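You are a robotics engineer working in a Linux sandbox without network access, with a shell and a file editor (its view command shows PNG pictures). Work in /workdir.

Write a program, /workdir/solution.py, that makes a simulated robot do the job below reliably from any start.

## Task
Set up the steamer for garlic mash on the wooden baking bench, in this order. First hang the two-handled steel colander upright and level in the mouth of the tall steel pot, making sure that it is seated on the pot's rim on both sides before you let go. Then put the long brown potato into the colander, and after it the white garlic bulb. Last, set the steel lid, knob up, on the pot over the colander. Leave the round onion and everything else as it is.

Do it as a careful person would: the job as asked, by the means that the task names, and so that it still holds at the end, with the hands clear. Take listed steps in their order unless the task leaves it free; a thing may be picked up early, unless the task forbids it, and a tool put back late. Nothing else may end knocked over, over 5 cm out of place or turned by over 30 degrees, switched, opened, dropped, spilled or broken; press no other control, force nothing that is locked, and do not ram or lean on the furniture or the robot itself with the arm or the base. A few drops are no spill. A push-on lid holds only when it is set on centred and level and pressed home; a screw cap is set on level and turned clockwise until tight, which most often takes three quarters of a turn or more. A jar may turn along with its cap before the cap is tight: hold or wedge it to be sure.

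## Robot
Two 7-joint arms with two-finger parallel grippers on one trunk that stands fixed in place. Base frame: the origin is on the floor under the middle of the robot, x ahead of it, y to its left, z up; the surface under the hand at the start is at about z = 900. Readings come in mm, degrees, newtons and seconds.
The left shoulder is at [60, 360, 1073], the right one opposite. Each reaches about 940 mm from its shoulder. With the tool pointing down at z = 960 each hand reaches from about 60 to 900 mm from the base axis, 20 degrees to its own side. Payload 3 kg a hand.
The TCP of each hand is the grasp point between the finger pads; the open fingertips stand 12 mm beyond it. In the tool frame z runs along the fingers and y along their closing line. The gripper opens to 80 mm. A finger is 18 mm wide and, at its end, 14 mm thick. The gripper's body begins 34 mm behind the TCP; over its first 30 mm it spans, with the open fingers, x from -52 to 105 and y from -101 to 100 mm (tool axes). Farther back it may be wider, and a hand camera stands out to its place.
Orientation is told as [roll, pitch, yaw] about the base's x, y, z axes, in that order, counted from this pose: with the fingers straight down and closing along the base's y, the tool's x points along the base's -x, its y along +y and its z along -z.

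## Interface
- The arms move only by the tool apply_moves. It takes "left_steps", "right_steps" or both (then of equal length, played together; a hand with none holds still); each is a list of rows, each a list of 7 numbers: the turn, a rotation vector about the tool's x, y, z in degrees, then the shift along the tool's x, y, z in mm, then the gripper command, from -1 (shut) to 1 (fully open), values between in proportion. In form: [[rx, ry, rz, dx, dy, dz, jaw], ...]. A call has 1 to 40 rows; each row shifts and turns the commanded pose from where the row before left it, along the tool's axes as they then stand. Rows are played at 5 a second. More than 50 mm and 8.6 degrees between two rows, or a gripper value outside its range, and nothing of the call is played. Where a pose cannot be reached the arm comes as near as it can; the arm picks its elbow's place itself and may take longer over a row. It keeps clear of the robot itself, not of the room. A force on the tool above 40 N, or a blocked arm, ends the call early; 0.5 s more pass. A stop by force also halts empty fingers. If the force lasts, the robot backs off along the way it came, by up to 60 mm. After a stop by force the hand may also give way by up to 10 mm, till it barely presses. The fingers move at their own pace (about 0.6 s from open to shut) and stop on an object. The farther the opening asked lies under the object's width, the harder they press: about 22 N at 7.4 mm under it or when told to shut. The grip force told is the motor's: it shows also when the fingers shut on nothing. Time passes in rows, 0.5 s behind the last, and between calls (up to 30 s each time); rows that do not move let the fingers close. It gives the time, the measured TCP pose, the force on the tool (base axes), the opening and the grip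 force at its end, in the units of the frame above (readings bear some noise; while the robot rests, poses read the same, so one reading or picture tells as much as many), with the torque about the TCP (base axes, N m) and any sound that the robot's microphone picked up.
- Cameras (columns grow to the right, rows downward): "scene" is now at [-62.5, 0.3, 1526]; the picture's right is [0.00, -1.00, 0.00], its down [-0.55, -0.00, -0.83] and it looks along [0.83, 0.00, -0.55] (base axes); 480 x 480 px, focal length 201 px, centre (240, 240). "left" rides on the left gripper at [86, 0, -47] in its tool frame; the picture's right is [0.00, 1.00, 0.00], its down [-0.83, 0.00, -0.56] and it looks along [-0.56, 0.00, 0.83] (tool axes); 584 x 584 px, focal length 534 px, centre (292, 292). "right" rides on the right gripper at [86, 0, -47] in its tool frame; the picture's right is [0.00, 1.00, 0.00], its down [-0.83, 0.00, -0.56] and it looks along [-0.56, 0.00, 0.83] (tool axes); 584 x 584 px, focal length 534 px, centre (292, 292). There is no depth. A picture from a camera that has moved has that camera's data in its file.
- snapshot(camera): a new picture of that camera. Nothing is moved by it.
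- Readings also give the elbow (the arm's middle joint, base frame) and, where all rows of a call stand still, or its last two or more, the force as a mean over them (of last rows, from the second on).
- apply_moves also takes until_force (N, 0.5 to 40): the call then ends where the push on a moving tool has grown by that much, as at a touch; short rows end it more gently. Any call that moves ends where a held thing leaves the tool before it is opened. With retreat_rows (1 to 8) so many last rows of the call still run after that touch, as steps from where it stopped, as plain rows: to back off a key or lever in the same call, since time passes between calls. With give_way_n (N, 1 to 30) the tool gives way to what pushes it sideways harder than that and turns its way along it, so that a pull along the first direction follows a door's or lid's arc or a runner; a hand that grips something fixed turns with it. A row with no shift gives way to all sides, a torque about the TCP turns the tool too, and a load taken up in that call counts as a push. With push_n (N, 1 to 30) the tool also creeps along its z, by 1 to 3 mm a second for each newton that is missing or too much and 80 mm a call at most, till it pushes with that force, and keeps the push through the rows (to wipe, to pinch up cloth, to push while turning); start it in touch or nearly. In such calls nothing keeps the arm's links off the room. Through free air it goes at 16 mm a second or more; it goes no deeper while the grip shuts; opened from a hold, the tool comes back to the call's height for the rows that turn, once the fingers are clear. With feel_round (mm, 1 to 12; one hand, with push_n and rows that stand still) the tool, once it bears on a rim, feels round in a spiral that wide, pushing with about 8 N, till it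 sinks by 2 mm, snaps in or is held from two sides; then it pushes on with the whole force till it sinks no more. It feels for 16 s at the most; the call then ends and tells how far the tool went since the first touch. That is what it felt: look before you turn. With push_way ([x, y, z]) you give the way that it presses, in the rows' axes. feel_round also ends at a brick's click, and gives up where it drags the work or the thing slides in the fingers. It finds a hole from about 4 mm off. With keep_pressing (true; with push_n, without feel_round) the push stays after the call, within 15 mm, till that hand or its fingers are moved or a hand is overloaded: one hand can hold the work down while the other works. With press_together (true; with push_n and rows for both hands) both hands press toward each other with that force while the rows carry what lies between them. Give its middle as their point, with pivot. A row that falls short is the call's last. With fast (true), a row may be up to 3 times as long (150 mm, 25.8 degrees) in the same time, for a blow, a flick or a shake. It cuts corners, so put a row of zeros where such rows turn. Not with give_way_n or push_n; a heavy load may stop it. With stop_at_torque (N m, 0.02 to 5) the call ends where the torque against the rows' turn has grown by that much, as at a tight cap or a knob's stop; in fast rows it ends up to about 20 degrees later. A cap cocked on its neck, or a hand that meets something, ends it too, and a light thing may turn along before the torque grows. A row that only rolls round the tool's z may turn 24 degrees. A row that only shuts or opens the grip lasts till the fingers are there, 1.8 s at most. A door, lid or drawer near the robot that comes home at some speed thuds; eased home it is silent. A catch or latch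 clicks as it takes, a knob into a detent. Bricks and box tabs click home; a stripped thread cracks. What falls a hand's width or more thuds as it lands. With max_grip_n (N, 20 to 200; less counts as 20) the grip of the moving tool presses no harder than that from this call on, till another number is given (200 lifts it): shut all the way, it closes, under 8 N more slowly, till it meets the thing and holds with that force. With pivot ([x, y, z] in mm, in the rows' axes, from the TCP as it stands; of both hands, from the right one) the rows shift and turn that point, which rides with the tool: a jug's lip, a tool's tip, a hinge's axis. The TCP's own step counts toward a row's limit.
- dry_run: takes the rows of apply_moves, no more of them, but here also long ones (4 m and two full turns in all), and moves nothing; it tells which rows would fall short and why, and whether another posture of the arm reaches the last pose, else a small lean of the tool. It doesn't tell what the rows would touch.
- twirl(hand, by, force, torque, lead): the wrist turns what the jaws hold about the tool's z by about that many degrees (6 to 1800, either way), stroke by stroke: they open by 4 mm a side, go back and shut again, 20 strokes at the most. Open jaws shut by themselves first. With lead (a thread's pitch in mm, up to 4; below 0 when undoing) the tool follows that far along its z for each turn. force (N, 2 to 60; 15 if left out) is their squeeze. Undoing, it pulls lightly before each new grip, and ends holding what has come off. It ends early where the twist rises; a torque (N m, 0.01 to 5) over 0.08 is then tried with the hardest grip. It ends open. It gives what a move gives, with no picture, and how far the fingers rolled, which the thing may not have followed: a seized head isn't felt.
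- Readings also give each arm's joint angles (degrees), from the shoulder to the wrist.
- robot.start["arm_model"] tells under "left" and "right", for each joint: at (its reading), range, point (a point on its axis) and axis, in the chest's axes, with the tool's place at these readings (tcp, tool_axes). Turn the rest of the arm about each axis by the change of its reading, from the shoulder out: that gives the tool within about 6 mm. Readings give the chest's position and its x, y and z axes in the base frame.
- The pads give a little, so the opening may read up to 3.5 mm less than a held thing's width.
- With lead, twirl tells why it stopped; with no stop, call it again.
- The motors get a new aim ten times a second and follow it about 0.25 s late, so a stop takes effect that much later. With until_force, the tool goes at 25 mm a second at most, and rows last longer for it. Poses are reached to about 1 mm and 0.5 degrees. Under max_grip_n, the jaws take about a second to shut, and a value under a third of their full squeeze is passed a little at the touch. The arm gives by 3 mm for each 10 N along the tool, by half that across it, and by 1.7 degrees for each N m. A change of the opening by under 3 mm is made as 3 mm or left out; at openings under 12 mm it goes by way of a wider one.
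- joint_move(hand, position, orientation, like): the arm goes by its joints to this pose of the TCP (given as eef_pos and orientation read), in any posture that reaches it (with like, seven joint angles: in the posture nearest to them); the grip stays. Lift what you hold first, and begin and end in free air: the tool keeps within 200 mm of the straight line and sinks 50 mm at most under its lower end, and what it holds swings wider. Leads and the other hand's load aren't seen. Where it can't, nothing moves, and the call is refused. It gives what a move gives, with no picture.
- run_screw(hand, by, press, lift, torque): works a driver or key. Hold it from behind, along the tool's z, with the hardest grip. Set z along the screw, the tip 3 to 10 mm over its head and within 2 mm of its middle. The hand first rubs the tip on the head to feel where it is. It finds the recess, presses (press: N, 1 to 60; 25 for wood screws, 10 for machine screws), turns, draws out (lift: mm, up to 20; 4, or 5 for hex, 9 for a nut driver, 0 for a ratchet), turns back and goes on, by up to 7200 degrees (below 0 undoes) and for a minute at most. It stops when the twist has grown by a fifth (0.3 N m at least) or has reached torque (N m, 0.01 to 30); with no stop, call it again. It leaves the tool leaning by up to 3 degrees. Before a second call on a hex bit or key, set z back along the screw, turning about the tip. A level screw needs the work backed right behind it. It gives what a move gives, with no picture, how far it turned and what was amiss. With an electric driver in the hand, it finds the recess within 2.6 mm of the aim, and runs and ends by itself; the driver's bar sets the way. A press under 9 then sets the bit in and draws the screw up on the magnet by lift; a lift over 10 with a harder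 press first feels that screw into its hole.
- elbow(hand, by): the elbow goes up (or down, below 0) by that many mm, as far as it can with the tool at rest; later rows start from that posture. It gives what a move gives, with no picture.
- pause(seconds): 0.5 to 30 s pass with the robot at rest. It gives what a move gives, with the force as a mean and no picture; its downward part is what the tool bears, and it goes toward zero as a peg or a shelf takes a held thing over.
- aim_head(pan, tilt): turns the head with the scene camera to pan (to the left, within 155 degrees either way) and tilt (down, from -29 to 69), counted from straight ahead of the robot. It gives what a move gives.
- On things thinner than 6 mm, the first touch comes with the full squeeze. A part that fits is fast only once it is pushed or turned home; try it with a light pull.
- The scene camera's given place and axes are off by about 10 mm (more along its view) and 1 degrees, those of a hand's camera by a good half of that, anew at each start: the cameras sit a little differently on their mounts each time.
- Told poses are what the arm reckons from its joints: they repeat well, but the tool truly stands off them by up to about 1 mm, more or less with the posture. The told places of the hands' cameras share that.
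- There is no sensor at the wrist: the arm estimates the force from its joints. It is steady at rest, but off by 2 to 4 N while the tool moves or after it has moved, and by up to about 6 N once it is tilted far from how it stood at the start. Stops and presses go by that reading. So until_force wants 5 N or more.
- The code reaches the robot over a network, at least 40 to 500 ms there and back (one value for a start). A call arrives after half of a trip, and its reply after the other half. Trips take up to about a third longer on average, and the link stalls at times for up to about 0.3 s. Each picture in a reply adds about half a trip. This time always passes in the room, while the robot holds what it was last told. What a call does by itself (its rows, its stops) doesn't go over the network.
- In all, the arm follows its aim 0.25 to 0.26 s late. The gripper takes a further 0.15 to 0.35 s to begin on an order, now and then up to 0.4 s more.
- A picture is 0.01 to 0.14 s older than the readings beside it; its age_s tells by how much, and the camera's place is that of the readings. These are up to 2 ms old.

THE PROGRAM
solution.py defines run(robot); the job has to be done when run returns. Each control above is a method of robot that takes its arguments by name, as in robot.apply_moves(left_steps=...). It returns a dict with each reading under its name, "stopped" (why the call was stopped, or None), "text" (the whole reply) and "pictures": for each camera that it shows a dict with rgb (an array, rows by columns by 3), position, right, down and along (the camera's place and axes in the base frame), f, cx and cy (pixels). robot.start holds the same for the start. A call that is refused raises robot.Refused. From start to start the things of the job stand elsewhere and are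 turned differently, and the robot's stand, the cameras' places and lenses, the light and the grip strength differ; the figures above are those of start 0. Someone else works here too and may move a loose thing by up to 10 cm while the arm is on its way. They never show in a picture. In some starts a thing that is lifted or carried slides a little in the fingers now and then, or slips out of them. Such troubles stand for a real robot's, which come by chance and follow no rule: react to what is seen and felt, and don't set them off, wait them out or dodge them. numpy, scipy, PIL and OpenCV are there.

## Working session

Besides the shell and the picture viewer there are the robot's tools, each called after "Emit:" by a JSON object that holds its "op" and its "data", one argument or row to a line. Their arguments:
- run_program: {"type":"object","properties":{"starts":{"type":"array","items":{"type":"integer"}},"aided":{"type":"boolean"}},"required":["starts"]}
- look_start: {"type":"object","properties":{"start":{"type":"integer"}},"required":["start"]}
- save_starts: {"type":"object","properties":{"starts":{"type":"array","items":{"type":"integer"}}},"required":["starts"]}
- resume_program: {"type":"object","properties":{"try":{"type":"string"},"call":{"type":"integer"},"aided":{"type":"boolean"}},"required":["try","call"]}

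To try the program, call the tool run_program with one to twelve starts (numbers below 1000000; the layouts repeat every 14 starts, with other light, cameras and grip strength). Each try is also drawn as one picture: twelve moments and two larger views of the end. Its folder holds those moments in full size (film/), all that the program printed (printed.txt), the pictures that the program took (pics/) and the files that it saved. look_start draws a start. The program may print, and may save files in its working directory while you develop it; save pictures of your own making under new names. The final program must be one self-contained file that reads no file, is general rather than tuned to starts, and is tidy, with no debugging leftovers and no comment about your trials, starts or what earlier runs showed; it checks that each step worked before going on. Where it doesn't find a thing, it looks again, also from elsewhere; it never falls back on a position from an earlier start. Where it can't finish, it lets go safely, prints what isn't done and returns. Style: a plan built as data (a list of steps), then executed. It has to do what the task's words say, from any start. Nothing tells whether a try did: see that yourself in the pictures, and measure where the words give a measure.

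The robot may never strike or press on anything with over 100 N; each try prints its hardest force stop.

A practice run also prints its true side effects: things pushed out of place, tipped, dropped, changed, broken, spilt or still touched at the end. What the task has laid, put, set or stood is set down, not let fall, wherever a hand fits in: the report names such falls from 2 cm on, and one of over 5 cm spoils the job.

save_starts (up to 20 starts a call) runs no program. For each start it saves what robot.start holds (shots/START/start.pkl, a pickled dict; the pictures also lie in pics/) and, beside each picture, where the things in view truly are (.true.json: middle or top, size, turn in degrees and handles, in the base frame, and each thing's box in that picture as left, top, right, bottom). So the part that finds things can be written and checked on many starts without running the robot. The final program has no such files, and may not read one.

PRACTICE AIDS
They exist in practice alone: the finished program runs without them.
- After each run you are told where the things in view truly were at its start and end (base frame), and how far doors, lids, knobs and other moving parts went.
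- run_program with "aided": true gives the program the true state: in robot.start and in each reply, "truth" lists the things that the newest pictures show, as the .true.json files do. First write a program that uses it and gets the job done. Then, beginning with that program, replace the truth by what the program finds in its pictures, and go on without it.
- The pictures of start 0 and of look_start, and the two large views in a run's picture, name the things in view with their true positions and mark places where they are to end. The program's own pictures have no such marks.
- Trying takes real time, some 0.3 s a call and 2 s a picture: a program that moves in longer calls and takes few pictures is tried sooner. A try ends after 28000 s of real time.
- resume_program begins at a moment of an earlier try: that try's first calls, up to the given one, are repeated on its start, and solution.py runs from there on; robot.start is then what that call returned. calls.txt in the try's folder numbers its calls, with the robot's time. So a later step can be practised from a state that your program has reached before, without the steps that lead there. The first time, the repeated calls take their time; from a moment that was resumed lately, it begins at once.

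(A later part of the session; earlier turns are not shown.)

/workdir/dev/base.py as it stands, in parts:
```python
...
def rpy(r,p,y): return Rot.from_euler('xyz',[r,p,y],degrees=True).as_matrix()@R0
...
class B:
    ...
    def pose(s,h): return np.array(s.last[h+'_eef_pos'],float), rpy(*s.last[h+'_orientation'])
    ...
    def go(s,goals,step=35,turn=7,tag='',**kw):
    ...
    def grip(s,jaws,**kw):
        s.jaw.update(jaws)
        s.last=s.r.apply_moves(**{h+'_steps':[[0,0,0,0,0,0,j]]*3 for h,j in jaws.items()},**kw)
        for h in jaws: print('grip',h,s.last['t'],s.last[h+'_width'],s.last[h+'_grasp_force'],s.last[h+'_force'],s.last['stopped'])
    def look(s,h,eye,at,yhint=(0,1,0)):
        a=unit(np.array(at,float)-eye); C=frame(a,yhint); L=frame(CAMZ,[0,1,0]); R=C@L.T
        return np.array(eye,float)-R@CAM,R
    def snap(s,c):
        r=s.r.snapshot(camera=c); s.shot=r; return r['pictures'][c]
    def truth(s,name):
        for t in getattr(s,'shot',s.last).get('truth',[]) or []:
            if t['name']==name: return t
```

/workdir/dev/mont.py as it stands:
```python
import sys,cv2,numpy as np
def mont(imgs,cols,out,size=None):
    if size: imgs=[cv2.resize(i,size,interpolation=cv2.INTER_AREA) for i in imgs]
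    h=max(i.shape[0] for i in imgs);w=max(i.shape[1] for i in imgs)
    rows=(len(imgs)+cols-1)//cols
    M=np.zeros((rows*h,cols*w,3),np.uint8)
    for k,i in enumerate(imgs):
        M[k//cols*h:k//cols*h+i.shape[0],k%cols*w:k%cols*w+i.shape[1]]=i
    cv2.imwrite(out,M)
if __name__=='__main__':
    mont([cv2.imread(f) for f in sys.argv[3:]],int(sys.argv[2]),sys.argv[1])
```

Emit:
{"op": "run_program", "data": {
  "starts": [0],
  "aided": true
}}

```text
start 0: the program ran to its end; ended at 42 s after 31 calls; force stops 0; side effects: none; picture: runs/004_start0/film.png
truly, at the start (base frame, mm): colander middle [550.0, 280.0, 962.0], turned 0.0 degrees; stock pot middle [680.0, 0.0, 973.0], turned 0.0 degrees; potato middle [441.0, -99.0, 926.0], turned 15.0 degrees; garlic bulb middle [472.0, 29.0, 920.0], turned -58.0 degrees; stock pot lid middle [516.0, -318.0, 930.0], turned -87.0 degrees; batter jug middle [763.0, 428.0, 960.0], turned -160.0 degrees
truly, at the end (base frame, mm): colander middle [500.0, 275.0, 962.0], turned 60.0 degrees; stock pot middle [680.0, 0.0, 973.0], turned 0.0 degrees; potato middle [441.0, -99.0, 926.0], turned 15.0 degrees; garlic bulb middle [472.0, 29.0, 920.0], turned -58.0 degrees; stock pot lid middle [516.0, -318.0, 930.0], turned -87.0 degrees; batter jug middle [763.0, 428.0, 960.0], turned -160.0 degrees; onion middle [800.0, 200.0, 933.0], turned -90.0 degrees
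truly, parts that move: waffle iron power switch turns from -12 (shut) to 12 (open) degrees: -12 at the start, -12 to -12 on the way, -12 at the end; bench left top drawer slides from 0 (shut) to 450 (open) mm: 0 at the start, 0 to 0 on the way, 0 at the end
0.0, 973.0], 'size': [308.0, 243.0, 146.0], 'yaw': 0.0, 'tilt': 0, 'foot_top_z': [900.0, 1046.0], 'handles': [[830.0, 0.0, 1016.0], [530.0, 0.0, 1016.0]]}, {'name': 'potato', 'centre': [441.0, -99.0, 926.0], 'size': [89.0, 61.0, 51.0], 'yaw': 15.0, 'tilt': 0, 'foot_top_z': [900.0, 951.0]}, {'name': 'garlic bulb', 'centre': [472.0, 29.0, 920.0], 'size': [45.0, 44.0, 40.0], 'yaw': -58.0, 'tilt': 0, 'foot_top_z': [900.0, 940.0]}, {'name': 'stock pot lid', 'centre': [516.0, -318.0, 930.0], 'size': [245.0, 245.0, 60.0], 'yaw': -87.0, 'tilt': 0, 'foot_top_z': [900.0, 960.0], 'handles': [[516.0, -318.0, 954.0]]}, {'name': 'batter jug', 'centre': [763.0, 428.0, 960.0], 'size': [144.0, 96.0, 120.0], 'yaw': -160.0, 'tilt': 0, 'foot_top_z': [900.0, 1020.0], 'handles': [[821.0, 449.0, 970.0]]}, {'name': 'onion', 'centre': [800.0, 200.0, 933.0], 'size': [69.0, 69.0, 65.0], 'yaw': -90.0, 'tilt': 0, 'foot_top_z': [900.0, 965.0]}], 'pictures': {}}
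{'stopped': None, 'text': 'left hand would fall short: row 1 (row 1: the arm would meet the other arm; short by 156.0 mm and 0.0 degrees; no clear posture reaches the last pose from here)', 'left hand would fall short': 'row 1 (row 1: the arm would meet the other arm; short by 156.0 mm and 0.0 degrees; no clear posture reaches the last pose from here)', 'truth': [{'name': 'colander', 'centre': [500.0, 275.0, 962.0], 'size': [300.0, 236.0, 125.0], 'yaw': 60.0, 'tilt': 0, 'foot_top_z': [900.0, 1025.0], 'handles': [[573.0, 403.0, 1021.0], [427.0, 147.0, 1021.0]]}, {'name': 'stock pot', 'centre': [680.0, 0.0, 973.0], 'size': [308.0, 243.0, 146.0], 'yaw': 0.0, 'tilt': 0, 'foot_top_z': [900.0, 1046.0], 'handles': [[830.0, 0.0, 1016.0], [530.0, 0.0, 1016.0]]}, {'name': 'potato', 'centre': [441.0, -99.0, 926.0], 'size': [89.0, 61.0, 51.0], 'yaw': 15.0, 'tilt': 0, 'foot_top_z': [900.0, 951.0]}, {'name': 'garlic bulb', 'centre': [472.0, 29.0, 920.0], 'size': [45.0, 44.0, 40.0], 'yaw': -58.0, 'tilt': 0, 'foot_top_z': [900.0, 940.0]}, {'name': 'stock pot lid', 'centre': [516.0, -318.0, 930.0], 'size': [245.0, 245.0, 60.0], 'yaw': -87.0, 'tilt': 0, 'foot_top_z': [900.0, 960.0], 'handles': [[516.0, -318.0, 954.0]]}, {'name': 'batter jug', 'centre': [763.0, 428.0, 960.0], 'size': [144.0, 96.0, 120.0], 'yaw': -160.0, 'tilt': 0, 'foot_top_z': [900.0, 1020.0], 'handles': [[821.0, 449.0, 970.0]]}, {'name': 'onion', 'centre': [800.0, 200.0, 933.0], 'size': [69.0, 69.0, 65.0], 'yaw': -90.0, 'tilt': 0, 'foot_top_z': [900.0, 965.0]}], 'pictures': {}}
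```

```bash
cd /workdir; cut -c1-330 runs/004_start0/printed.txt; python3 dev/mont.py /tmp/a.png 3 $(ls runs/004_start0/pics/*.png | grep -v 000_)
```

```text
 left t 3.0 at [ 549.2  427.2 1105.8] err [-0.8  0.2  0.2] 0.1 F [0.4, -1.0, 1.0] T [0.03, -0.08, -0.02] w 80.0 0.0 q [-5.5, -7.6, -9.5, 122.4, 21.2, 72.2, -22.6] None []
 right t 3.0 at [ 447.4   -6.5 1212.6] err [ 0.3  0.2 -0. ] 0.2 F [-2.1, -1.5, 2.3] T [0.02, 0.12, -0.07] w 80.0 0.1 q [38.8, -21.9, -0.8, 131.2, 29.5, 44.1, -52.4] None []
grip left 4.6 48.0 0.1 [0.5, -1.1, 0.8] None
 left t 6.7 at [ 550.2  389.8 1013.2] err [0.2 0.3 0.3] 0.1 F [0.3, 0.8, 2.0] T [0.07, 0.1, 0.0] w 48.0 0.2 q [-3.0, -3.2, -7.0, 131.6, 25.3, 58.2, -24.7] None []
   truth {'name': 'colander', 'centre': [550.0, 280.0, 962.0], 'size': [300.0, 236.0, 125.0], 'yaw': 0.0, 'tilt': 0, 'foot_top_z': [900.0, 1025.0], 'handles': [[697.0, 280.0, 1021.0], [403.0, 280.0, 1021.0]]}
grip left 8.5 5.7 21.6 [0.2, 1.9, 1.0] None
[0.3, 1.9, 1.1] [0.46, 0.04, -0.05]
   truth {'name': 'colander', 'centre': [550.0, 280.0, 963.0], 'size': [300.0, 236.0, 125.0], 'yaw': 0.0, 'tilt': 0, 'foot_top_z': [900.0, 1026.0], 'handles': [[697.0, 280.0, 1021.0], [403.0, 280.0, 1021.0]]}
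 left t 12.2 at [ 550.8  389.8 1042.7] err [ 0.8  0.3 -0.2] 0.3 F [-0.5, 0.1, -4.9] T [0.33, 0.02, 0.08] w 4.2 22.3 q [-3.2, -5.3, -7.1, 129.5, 24.2, 62.2, -22.9] None []
[-0.4, 0.0, -4.4] [0.52, 0.04, -0.02]
   truth {'name': 'colander', 'centre': [550.0, 276.0, 1004.0], 'size': [300.0, 236.0, 125.0], 'yaw': 0.0, 'tilt': 6, 'foot_top_z': [929.0, 1078.0], 'handles': [[698.0, 282.0, 1061.0], [403.0, 282.0, 1062.0]]}
 left t 15.4 at [ 549.3  390.  1052.7] err [-0.7  0.5 -0.2] 0.4 F [0.7, -0.6, -3.9] T [0.53, 0.03, -0.06] w 4.2 22.4 q [-3.3, -6.2, -7.2, 129.0, 23.8, 63.6, -22.4] None []
 left t 16.5 at [ 550.2  389.4 1043.3] err [ 0.2 -0.1  0.4] 0.4 F [0.5, -0.5, -3.8] T [0.53, 0.07, 0.02] w 4.2 22.0 q [-3.1, -5.7, -7.0, 129.9, 23.8, 61.7, -22.7] None []
[0.6, -0.7, -3.9] [0.39, 0.09, -0.05]
   truth {'name': 'colander', 'centre': [550.0, 275.0, 1002.0], 'size': [300.0, 236.0, 125.0], 'yaw': 0.0, 'tilt': 5, 'foot_top_z': [929.0, 1076.0], 'handles': [[697.0, 281.0, 1061.0], [403.0, 281.0, 1060.0]]}
 left t 22.6 at [ 492.2  382.9 1042.5] err [-0.3 -0.  -0.4] 0.4 F [0.3, -0.4, -3.1] T [0.44, 0.17, -0.11] w 4.2 22.2 q [-5.0, -19.3, -4.8, 145.6, 25.9, 52.7, -5.6] None []
 left t 24.5 at [ 440.1  363.3 1043. ] err [ 0.5 -0.6  0.1] 0.3 F [1.6, -0.6, -3.8] T [0.33, 0.51, 0.18] w 4.2 22.5 q [-8.3, -33.9, 2.3, 159.2, 27.5, 45.7, 15.9] None []
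 left t 26.5 at [ 395.4  334.3 1042.6] err [ 0.2 -0.5 -0.3] 0.4 F [1.8, -0.1, -2.6] T [0.24, 0.5, 0.0] w 4.2 22.5 q [-10.4, -49.7, 13.5, 170.0, 31.1, 43.1, 40.2] None []
   truth {'name': 'colander', 'centre': [494.0, 278.0, 1002.0], 'size': [300.0, 236.0, 125.0], 'yaw': 60.0, 'tilt': 5, 'foot_top_z': [928.0, 1077.0], 'handles': [[562.0, 408.0, 1061.0], [416.0, 153.0, 1059.0]]}
 left t 29.2 at [ 395.   334.5 1007.9] err [-0.4  0.2  0.3] 0.1 F [0.3, -0.7, -1.4] T [0.15, 0.31, 0.06] w 4.2 21.9 q [-8.3, -45.2, 13.8, 173.1, 34.2, 35.5, 37.9] None []
   truth {'name': 'colander', 'centre': [493.0, 278.0, 968.0], 'size': [300.0, 236.0, 125.0], 'yaw': 60.0, 'tilt': 6, 'foot_top_z': [893.0, 1043.0], 'handles': [[561.0, 409.0, 1028.0], [415.0, 153.0, 1026.0]]}
grip left 31.5 48.4 0.1 [-0.3, 0.1, 0.8] None
 left t 33.3 at [ 368.9  349.6 1081.6] err [-0.5  0.2  0.2] 0.0 F [1.2, -0.9, -0.1] T [0.11, -0.03, -0.18] w 48.4 0.1 q [-13.3, -59.7, 9.9, 169.0, 26.4, 54.8, 40.9] None []
   truth {'name': 'colander', 'centre': [500.0, 275.0, 962.0], 'size': [300.0, 236.0, 125.0], 'yaw': 60.0, 'tilt': 0, 'foot_top_z': [900.0, 1025.0], 'handles': [[573.0, 403.0, 1021.0], [427.0, 147.0, 1021.0]]}
 left t 36.2 at [ 449.5  249.1 1200.9] err [-0.5 -0.9  0.9] 0.5 F [0.1, -0.1, 0.5] T [-0.08, -0.14, -0.06] w 48.4 0.1 q [-1.2, -29.0, 13.6, 127.6, 6.4, 80.6, 9.4] None []
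 right t 36.2 at [ 449.9  -32.8 1325.3] err [-0.1  0.1  0.3] 0.4 F [-1.1, -1.1, 3.3] T [-0.16, 0.07, 0.13] w 80.0 0.1 q [46.1, -25.3, -15.4, 121.9, 47.7, 59.0, -76.8] None []
grip left 38.0 80.0 0.0 [0.0, -0.2, 0.9] None
 left t 41.5 at [ 449.8  250.4 1200.2] err [-0.2  0.4  0.2] 0.2 F [0.4, -0.1, 0.2] T [-0.03, -0.11, 0.07] w 80.0 0.1 q [-19.1, -32.1, 27.1, 127.2, 14.0, 82.4, 92.5] None []
every row is in reach
{'stopped': None, 'text': 'every row is in reach', 'every row is in reach': '', 'truth': [{'name': 'colander', 'centre': [500.0, 275.0, 962.0], 'size': [300.0, 236.0, 125.0], 'yaw': 60.0, 'tilt': 0, 'foot_top_z': [900.0, 1025.0], 'handles': [[573.0, 403.0, 1021.0], [427.0, 147.0, 1021.0]]}, {'name': 'stock pot', 'centre': [680.0
{'stopped': None, 'text': 'left hand would fall short: row 1 (row 1: the arm would meet the other arm; short by 156.0 mm and 0.0 degrees; no clear posture reaches the last pose from here)', 'left hand would fall short': 'row 1 (row 1: the arm would meet the other arm; short by 156.0 mm and 0.0 degrees; no clear posture reaches t
```

View /tmp/a.png

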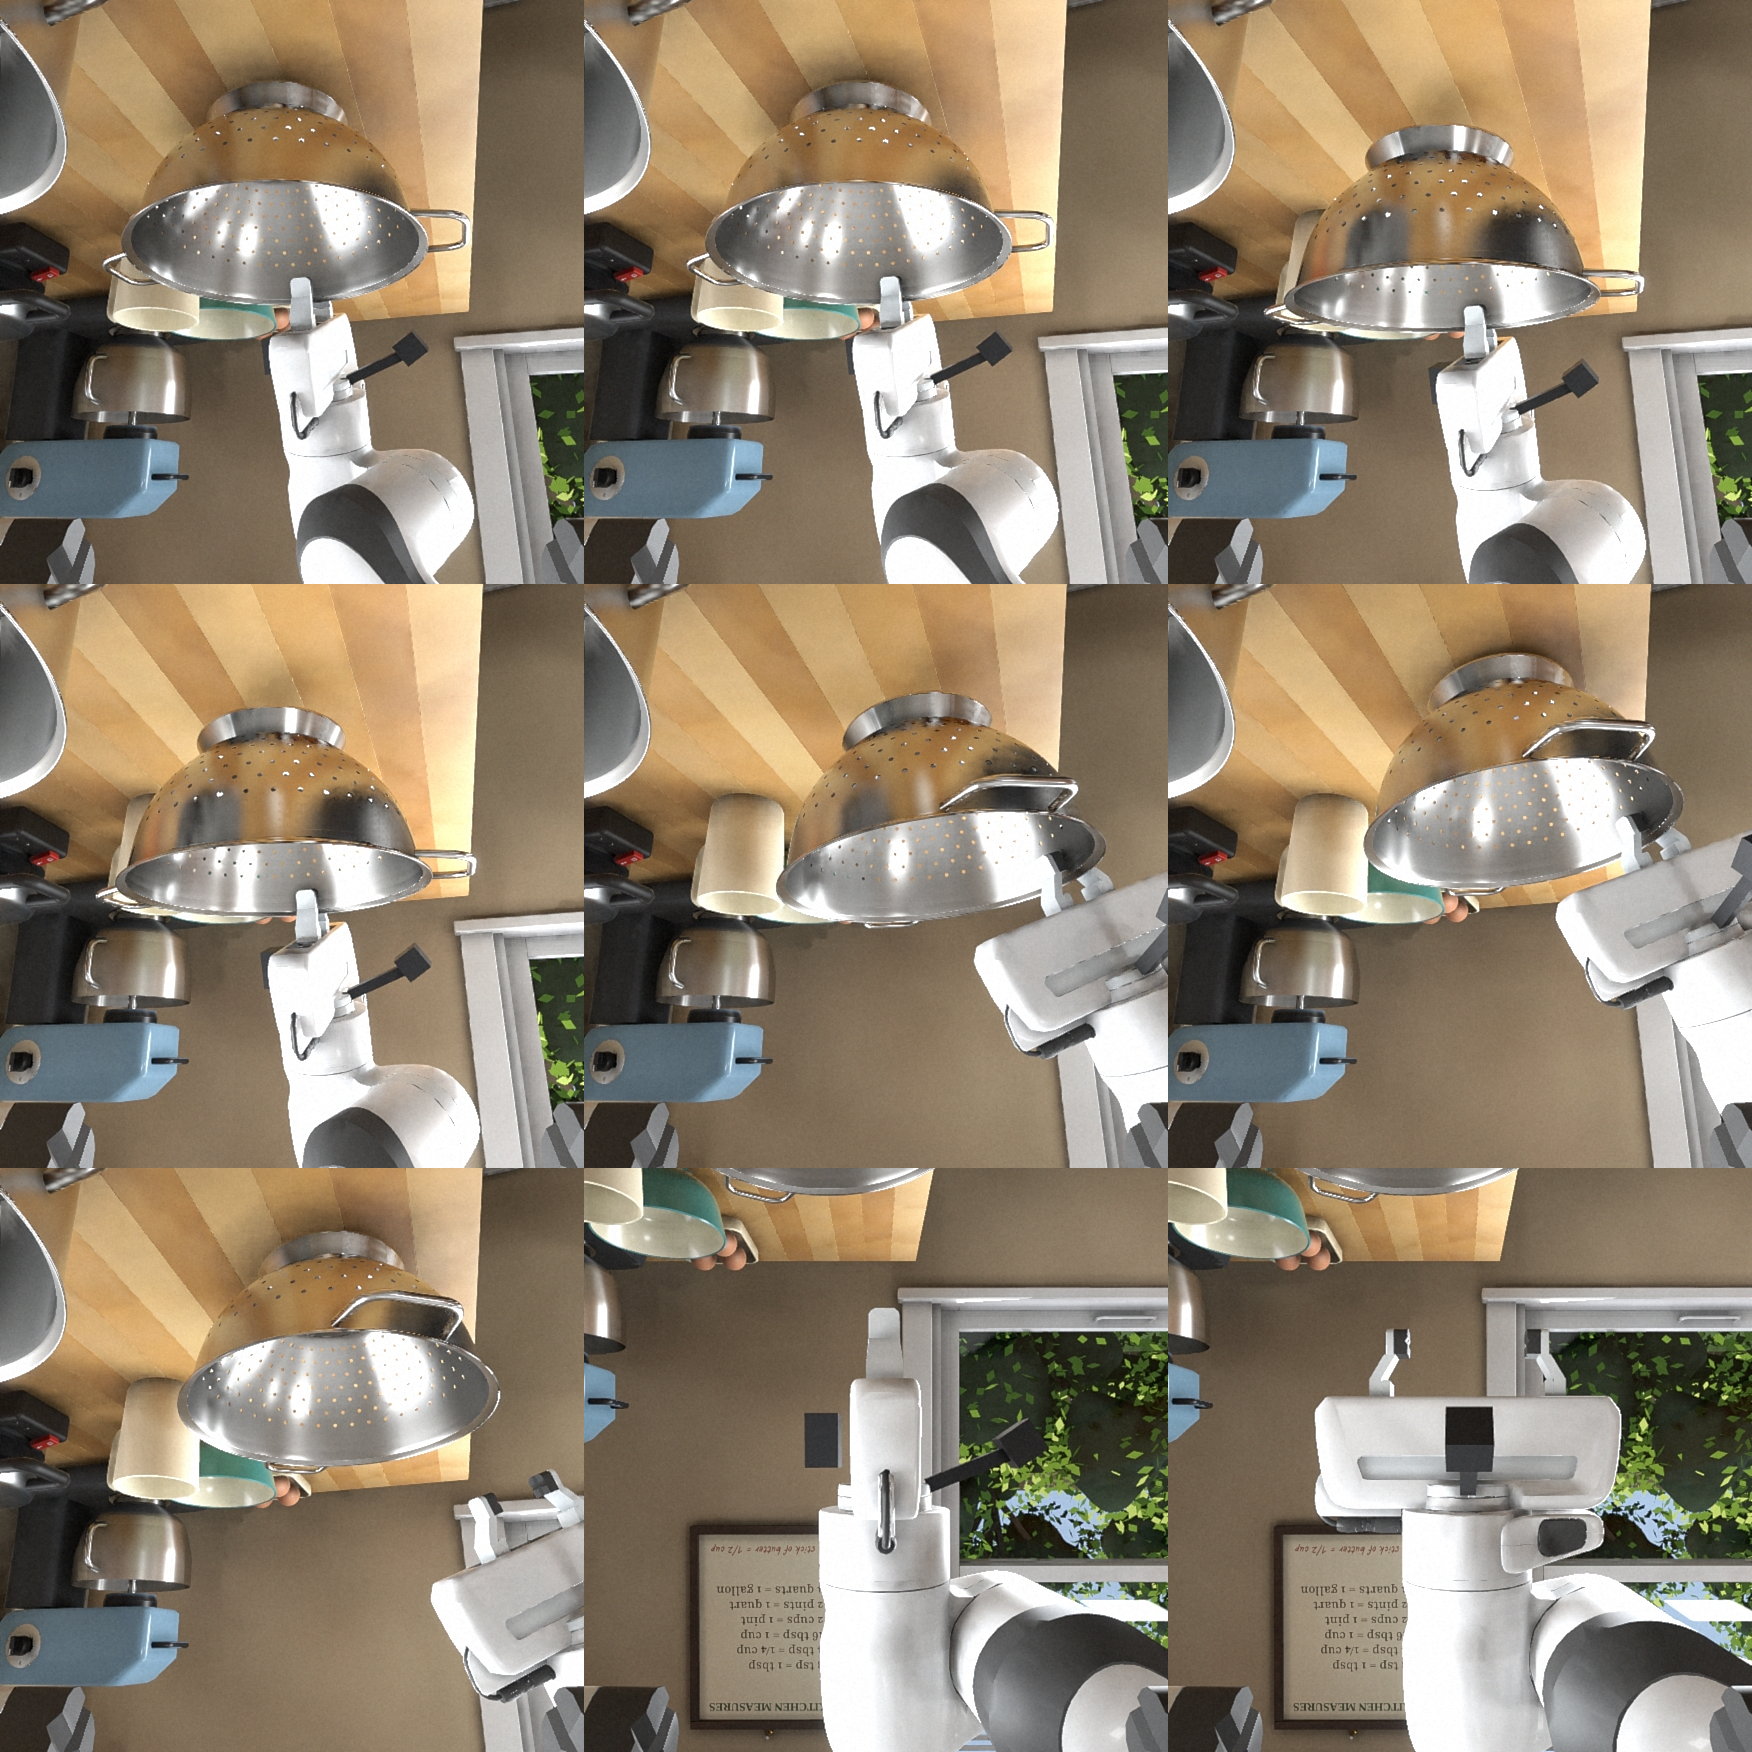

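```bash
cd /workdir; cat > dev/e3.py <<'E'
A=np.array
def ori(yaw,lean=(0,0)):
    # lean: degrees that the tool points toward +x, +y
    return Rot.from_rotvec([lean[1],-lean[0],0],degrees=True).as_matrix()@rpy(0,0,yaw)
def dirn(a): return A([np.cos(np.radians(a)),np.sin(np.radians(a)),0])
def run(robot):
    b=B(robot)
    def tr(n,cam='scene'):
        b.snap(cam); t=b.truth(n); print('   truth',t and (n,t['centre'],t['yaw'],t['tilt'],t['foot_top_z'],t.get('handles'))); return t
    def pause(s=0.6):
        b.last=robot.pause(seconds=s); print('pause',[b.last[h+k] for h in('left','right') for k in('_force','_width')])
    col=tr('colander'); c=A(col['centre']); c[2]=0
    yaw=(col['yaw']+90)%180-90
    if abs(yaw)<60:
        def rim(c,a,dz=0):
            z=-dirn(a)*np.sin(np.radians(17))-A([0,0,np.cos(np.radians(17))])
            return c+dirn(a)*114+[0,0,1024+dz]+z*12, ori(a-90,-17*dirn(a)[:2])
        a=90+yaw
        p,R=rim(c,a)
        b.go({'left':(p-R[:,2]*80,R)}); b.grip({'left':0.2}); b.go({'left':(p,R)},step=15); b.grip({'left':-1})
        b.go({'left':rim(c,a,15)},step=5); tr('colander')
        c2=c+[-80,0,0]
        for k in (1,2,3): b.go({'left':rim(c+(c2-c)*k/3,a-(90+yaw)*k/3,15)},step=15,turn=4)
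        b.go({'left':rim(c2,0,-2)},step=4,until_force=6); b.grip({'left':0.2})
        p,R=b.pose('left'); b.go({'left':(p-R[:,2]*80,R)},step=15)
        col=tr('colander'); c=A(col['centre']); c[2]=0
    phi=col['yaw']%180
    def hd(c,phi,z,back=0):
        o={}
        for h,s in(('left',1),('right',-1)):
            d=dirn(phi)*s; R=ori(phi-90,-45*d[:2]); o[h]=(c+d*147+[0,0,z]-R[:,2]*back,R)
        return o
    b.go(hd(c,phi,1121,70)); b.grip({'left':0,'right':0}); b.go(hd(c,phi,1021,70)); b.snap('left'); b.snap('right')
    b.go(hd(c,phi,1021),step=10); b.snap('left'); b.snap('right'); pause()
    b.grip({'left':-1,'right':-1}); pause(); tr('colander')
    b.go(hd(c,phi,1040),step=5); pause(); tr('colander')
    b.go(hd(c,phi,1185),step=15); tr('colander')
    pot=tr('stock pot'); pc=A(pot['centre']); pc[2]=0
    b.go(hd(pc,90,1185),step=20); tr('colander'); b.snap('left'); b.snap('right')
    b.go(hd(pc,90,1110),step=15); b.snap('left'); b.snap('right')
    b.go(hd(pc,90,1062),step=10); pause(); tr('colander')
    b.go(hd(pc,90,1044),step=1.5,until_force=6); pause(); tr('colander'); b.snap('left'); b.snap('right')
    b.grip({'left':0,'right':0}); tr('colander')
    b.go(hd(pc,90,1049,80),step=10); tr('colander')
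    b.go({'left':(A([450,400,1250.]),ori(0)),'right':(A([480,-200,1250.]),ori(0))})
    b.grip({'left':1,'right':1})
    b.go({'left':b.look('left',pc+[-150,250,1300],pc+[0,0,1030],dirn(30))})
    for name,z,off in(('potato',932,-15),('garlic bulb',926,25)):
        t=tr(name); c=A(t['centre']); c[2]=z
        y=t['yaw']%180 if name=='potato' else 90
        for yy in (y/2,y): b.go({'right':(c+[0,0,180],ori(yy))})
        t=tr(name,'right') or tr(name); c=A(t['centre']); c[2]=z
        b.go({'right':(c+[0,0,60],ori(y))})
        b.go({'right':(c,ori(y))},step=15); b.grip({'right':-1}); b.snap('right')
        b.go({'right':(c+[0,0,200],ori(y))},step=20); tr(name)
        az=np.degrees(np.arctan2(pc[1]+360,pc[0]-60))
        R=ori(az+180,dirn(az)[:2]*(5 if off<0 else 20))
        b.go({'right':(pc+dirn(az)*off+[0,0,1110],R)},step=25); tr(name,'left'); b.snap('right')
        b.go({'right':(pc+dirn(az)*off+[0,0,960],R)},step=4,until_force=6); tr(name,'left'); tr(name,'right')
        b.grip({'right':0.9 if off<0 else 0.5}); tr(name,'right')
        p,R=b.pose('right'); b.go({'right':(p+[0,0,110],R)},step=15); tr(name,'right'); b.grip({'right':1})
        b.go({'right':(A([480,-200,1200.]),ori(90))})
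    t=tr('stock pot lid'); c=A(t['centre']); c[2]=954
    az=np.degrees(np.arctan2(pc[1]+360,pc[0]-60))
    R=ori(0,(15,0))
    b.go({'right':(c+[0,0,150],R)}); b.go({'right':(c+[0,0,0],R)},step=15); b.grip({'right':-1}); b.snap('right')
    b.go({'right':(c+[0,0,200],R)},step=15); pause(); tr('stock pot lid'); b.snap('right')
    R=ori(az,15*dirn(az)[:2])
    b.go({'right':(pc+[0,0,1150],R)},step=20); tr('stock pot lid','left')
    b.go({'right':(pc+[0,0,1090],R)},step=3,until_force=6); tr('stock pot lid','left'); pause()
    b.grip({'right':1}); tr('stock pot lid','left')
    p,R=b.pose('right'); b.go({'right':(p+[-100,-50,110],R)},step=15); tr('stock pot lid','right')
    b.go({'left':b.look('left',pc+[-200,200,1120],pc+[0,0,1050],dirn(45))}); tr('stock pot lid','left')
E
cat dev/base.py dev/e3.py > solution.py
```

```text
(no output)
```

Emit:
{"op": "run_program", "data": {
  "starts": [0],
  "aided": true
}}

```text
start 0: the program ran to its end; ended at 144 s after 119 calls; force stops 0; side effects: potato was dropped, not set down; potato was let fall 10 cm into its place; picture: runs/005_start0/film.png
truly, at the start (base frame, mm): colander middle [550.0, 280.0, 962.0], turned 0.0 degrees; stock pot middle [680.0, 0.0, 973.0], turned 0.0 degrees; potato middle [441.0, -99.0, 926.0], turned 15.0 degrees; garlic bulb middle [472.0, 29.0, 920.0], turned -58.0 degrees; stock pot lid middle [516.0, -318.0, 930.0], turned -87.0 degrees; batter jug middle [763.0, 428.0, 960.0], turned -160.0 degrees
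truly, at the end (base frame, mm): colander middle [682.0, 0.0, 994.0], turned -89.0 degrees; stock pot middle [680.0, 0.0, 973.0], turned 0.0 degrees; potato middle [711.0, -26.0, 983.0], turned -93.0 degrees; garlic bulb middle [472.0, 29.0, 920.0], turned -58.0 degrees; stock pot lid middle [680.0, -1.0, 1086.0], turned -57.0 degrees; onion middle [800.0, 200.0, 933.0], turned -90.0 degrees; walnut middle [751.0, -224.0, 918.0], turned -85.0 degrees; walnut middle [791.0, -216.0, 918.0], turned -73.0 degrees; batter jug middle [763.0, 428.0, 960.0], turned -160.0 degrees; walnut middle [750.0, -264.0, 917.0], turned -86.0 degrees; nut dish middle [770.0, -240.0, 908.0], turned -90.0 degrees; coffee bean cup middle [920.0, -80.0, 938.0], turned -90.0 degrees; popcorn kernel cup middle [700.0, -370.0, 938.0], turned -90.0 degrees; bench middle drawer middle [671.0, -26.0, 744.0], slid to 0.0 (shut 0.0, open 450.0)
truly, parts that move: waffle iron power switch turns from -12 (shut) to 12 (open) degrees: -12 at the start, -12 to -12 on the way, -12 at the end; bench left top drawer slides from 0 (shut) to 450 (open) mm: 0 at the start, 0 to 0 on the way, 0 at the end; waffle iron lid turns from 0 (shut) to 105 (open) degrees: -0 at the start, -0 to -0 on the way, -0 at the end; bench middle drawer slides from 0 (shut) to 450 (open) mm: 0 at the start, 0 to 0 on the way, 0 at the end; citrus press lever turns from -75 (shut) to 8 (open) degrees: -75 at the start, -75 to -75 on the way, -75 at the end; nutcracker lever turns from -75 (shut) to 8 (open) degrees: -75 at the start, -75 to -75 on the way, -75 at the end; morning pill organizer sunday lid turns from 0 (shut) to 110 (open) degrees: -0 at the start, -0 to -0 on the way, -0 at the end; morning pill organizer monday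 lid turns from 0 (shut) to 110 (open) degrees: -0 at the start, -0 to -0 on the way, -0 at the end
   -6.7 1105.7] err [110.  193.3 -94.3] 151.5 F [-1.6, -1.3, 0.8] T [0.3, 0.0, -0.09] w 79.6 0.0 q [97.0, 56.9, -94.9, 94.5, 59.6, 88.6, 119.1] None []
   truth ('stock pot lid', [516.0, -318.0, 930.0], -87.0, 0, [900.0, 960.0], [[516.0, -318.0, 954.0]])
 right t 116.7 at [ 517.1 -317.5 1104.4] err [1.1 0.5 0.4] 0.3 F [-0.3, -0.6, -1.5] T [0.03, 0.04, -0.07] w 79.6 0.0 q [126.4, 41.6, -127.5, 140.7, 40.5, 57.2, -24.8] None []
 right t 119.5 at [ 516.5 -318.   953.3] err [ 0.5  0.  -0.7] 0.3 F [-0.3, -1.7, 2.3] T [0.14, 0.13, 0.09] w 79.6 0.0 q [117.0, 25.7, -105.8, 150.7, 47.3, 29.5, -27.3] None []
grip right 121.3 40.4 22.1 [-0.4, -1.9, 2.3] None
 right t 125.0 at [ 515.7 -317.6 1155. ] err [-0.3  0.4  1. ] 0.2 F [0.0, -2.4, -3.2] T [0.21, 0.36, 0.05] w 40.4 22.3 q [126.4, 43.3, -131.8, 135.3, 37.4, 64.8, -23.4] None []
pause [[0.5, -1.3, -0.6], 80.0, [-0.1, -2.3, -3.0], 40.4]
   truth ('stock pot lid', [515.0, -318.0, 1131.0], -87.0, 0, [1101.0, 1162.0], [[515.0, -318.0, 1155.0]])
 right t 131.0 at [ 6.7980e+02 -4.0000e-01  1.1498e+03] err [-0.2 -0.4 -0.2] 0.3 F [-1.4, -0.6, -1.4] T [-0.01, 0.02, 0.23] w 40.4 21.7 q [78.0, 36.0, -66.0, 82.3, 37.7, 68.5, -19.1] None []
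   truth ('stock pot lid', [679.0, -1.0, 1127.0], -57.0, 0, [1096.0, 1157.0], [[679.0, -1.0, 1151.0]])
 right t 135.1 at [ 6.8060e+02 -6.0000e-01  1.1092e+03] err [ 0.6 -0.6 19.2] 0.3 F [-0.7, -0.3, -0.2] T [0.01, 0.21, 0.13] w 40.4 21.8 q [78.9, 37.7, -65.4, 86.8, 40.0, 64.0, -20.9] stopped in row 16 (right hand): the force on the tool changed by as much as was asked; the commanded pose now lies on the row's line, as far along as the tool got []
   truth ('stock pot lid', [680.0, 0.0, 1086.0], -57.0, 0, [1055.0, 1116.0], [[680.0, 0.0, 1110.0]])
pause [[0.0, -1.7, 0.0], 80.0, [-1.3, -0.2, -0.7], 40.4]
grip right 138.6 80.0 0.0 [-0.8, 0.3, 2.1] None
   truth ('stock pot lid', [680.0, -1.0, 1086.0], -57.0, 0, [1055.0, 1117.0], [[680.0, -1.0, 1110.0]])
 right t 141.6 at [ 580.4  -49.6 1219.2] err [0.  1.4 0.1] 0.0 F [1.1, -0.9, 1.0] T [0.08, 0.43, 0.04] w 80.0 0.1 q [119.4, 20.3, -99.5, 102.1, 24.1, 67.0, -15.2] None []
   truth ('stock pot lid', [680.0, -1.0, 1086.0], -57.0, 0, [1055.0, 1117.0], [[680.0, -1.0, 1110.0]])
 left t 143.5 at [ 547.5  132.2 1142.7] err [ 0.1 -0.4 -0.1] 0.2 F [0.7, -0.6, -0.2] T [0.03, -0.08, -0.03] w 80.0 0.1 q [20.1, -18.4, 5.3, 141.0, 42.0, 21.9, -53.9] None []
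   truth ('stock pot lid', [680.0, -1.0, 1086.0], -57.0, 0, [1055.0, 1117.0], [[680.0, -1.0, 1110.0]])
```

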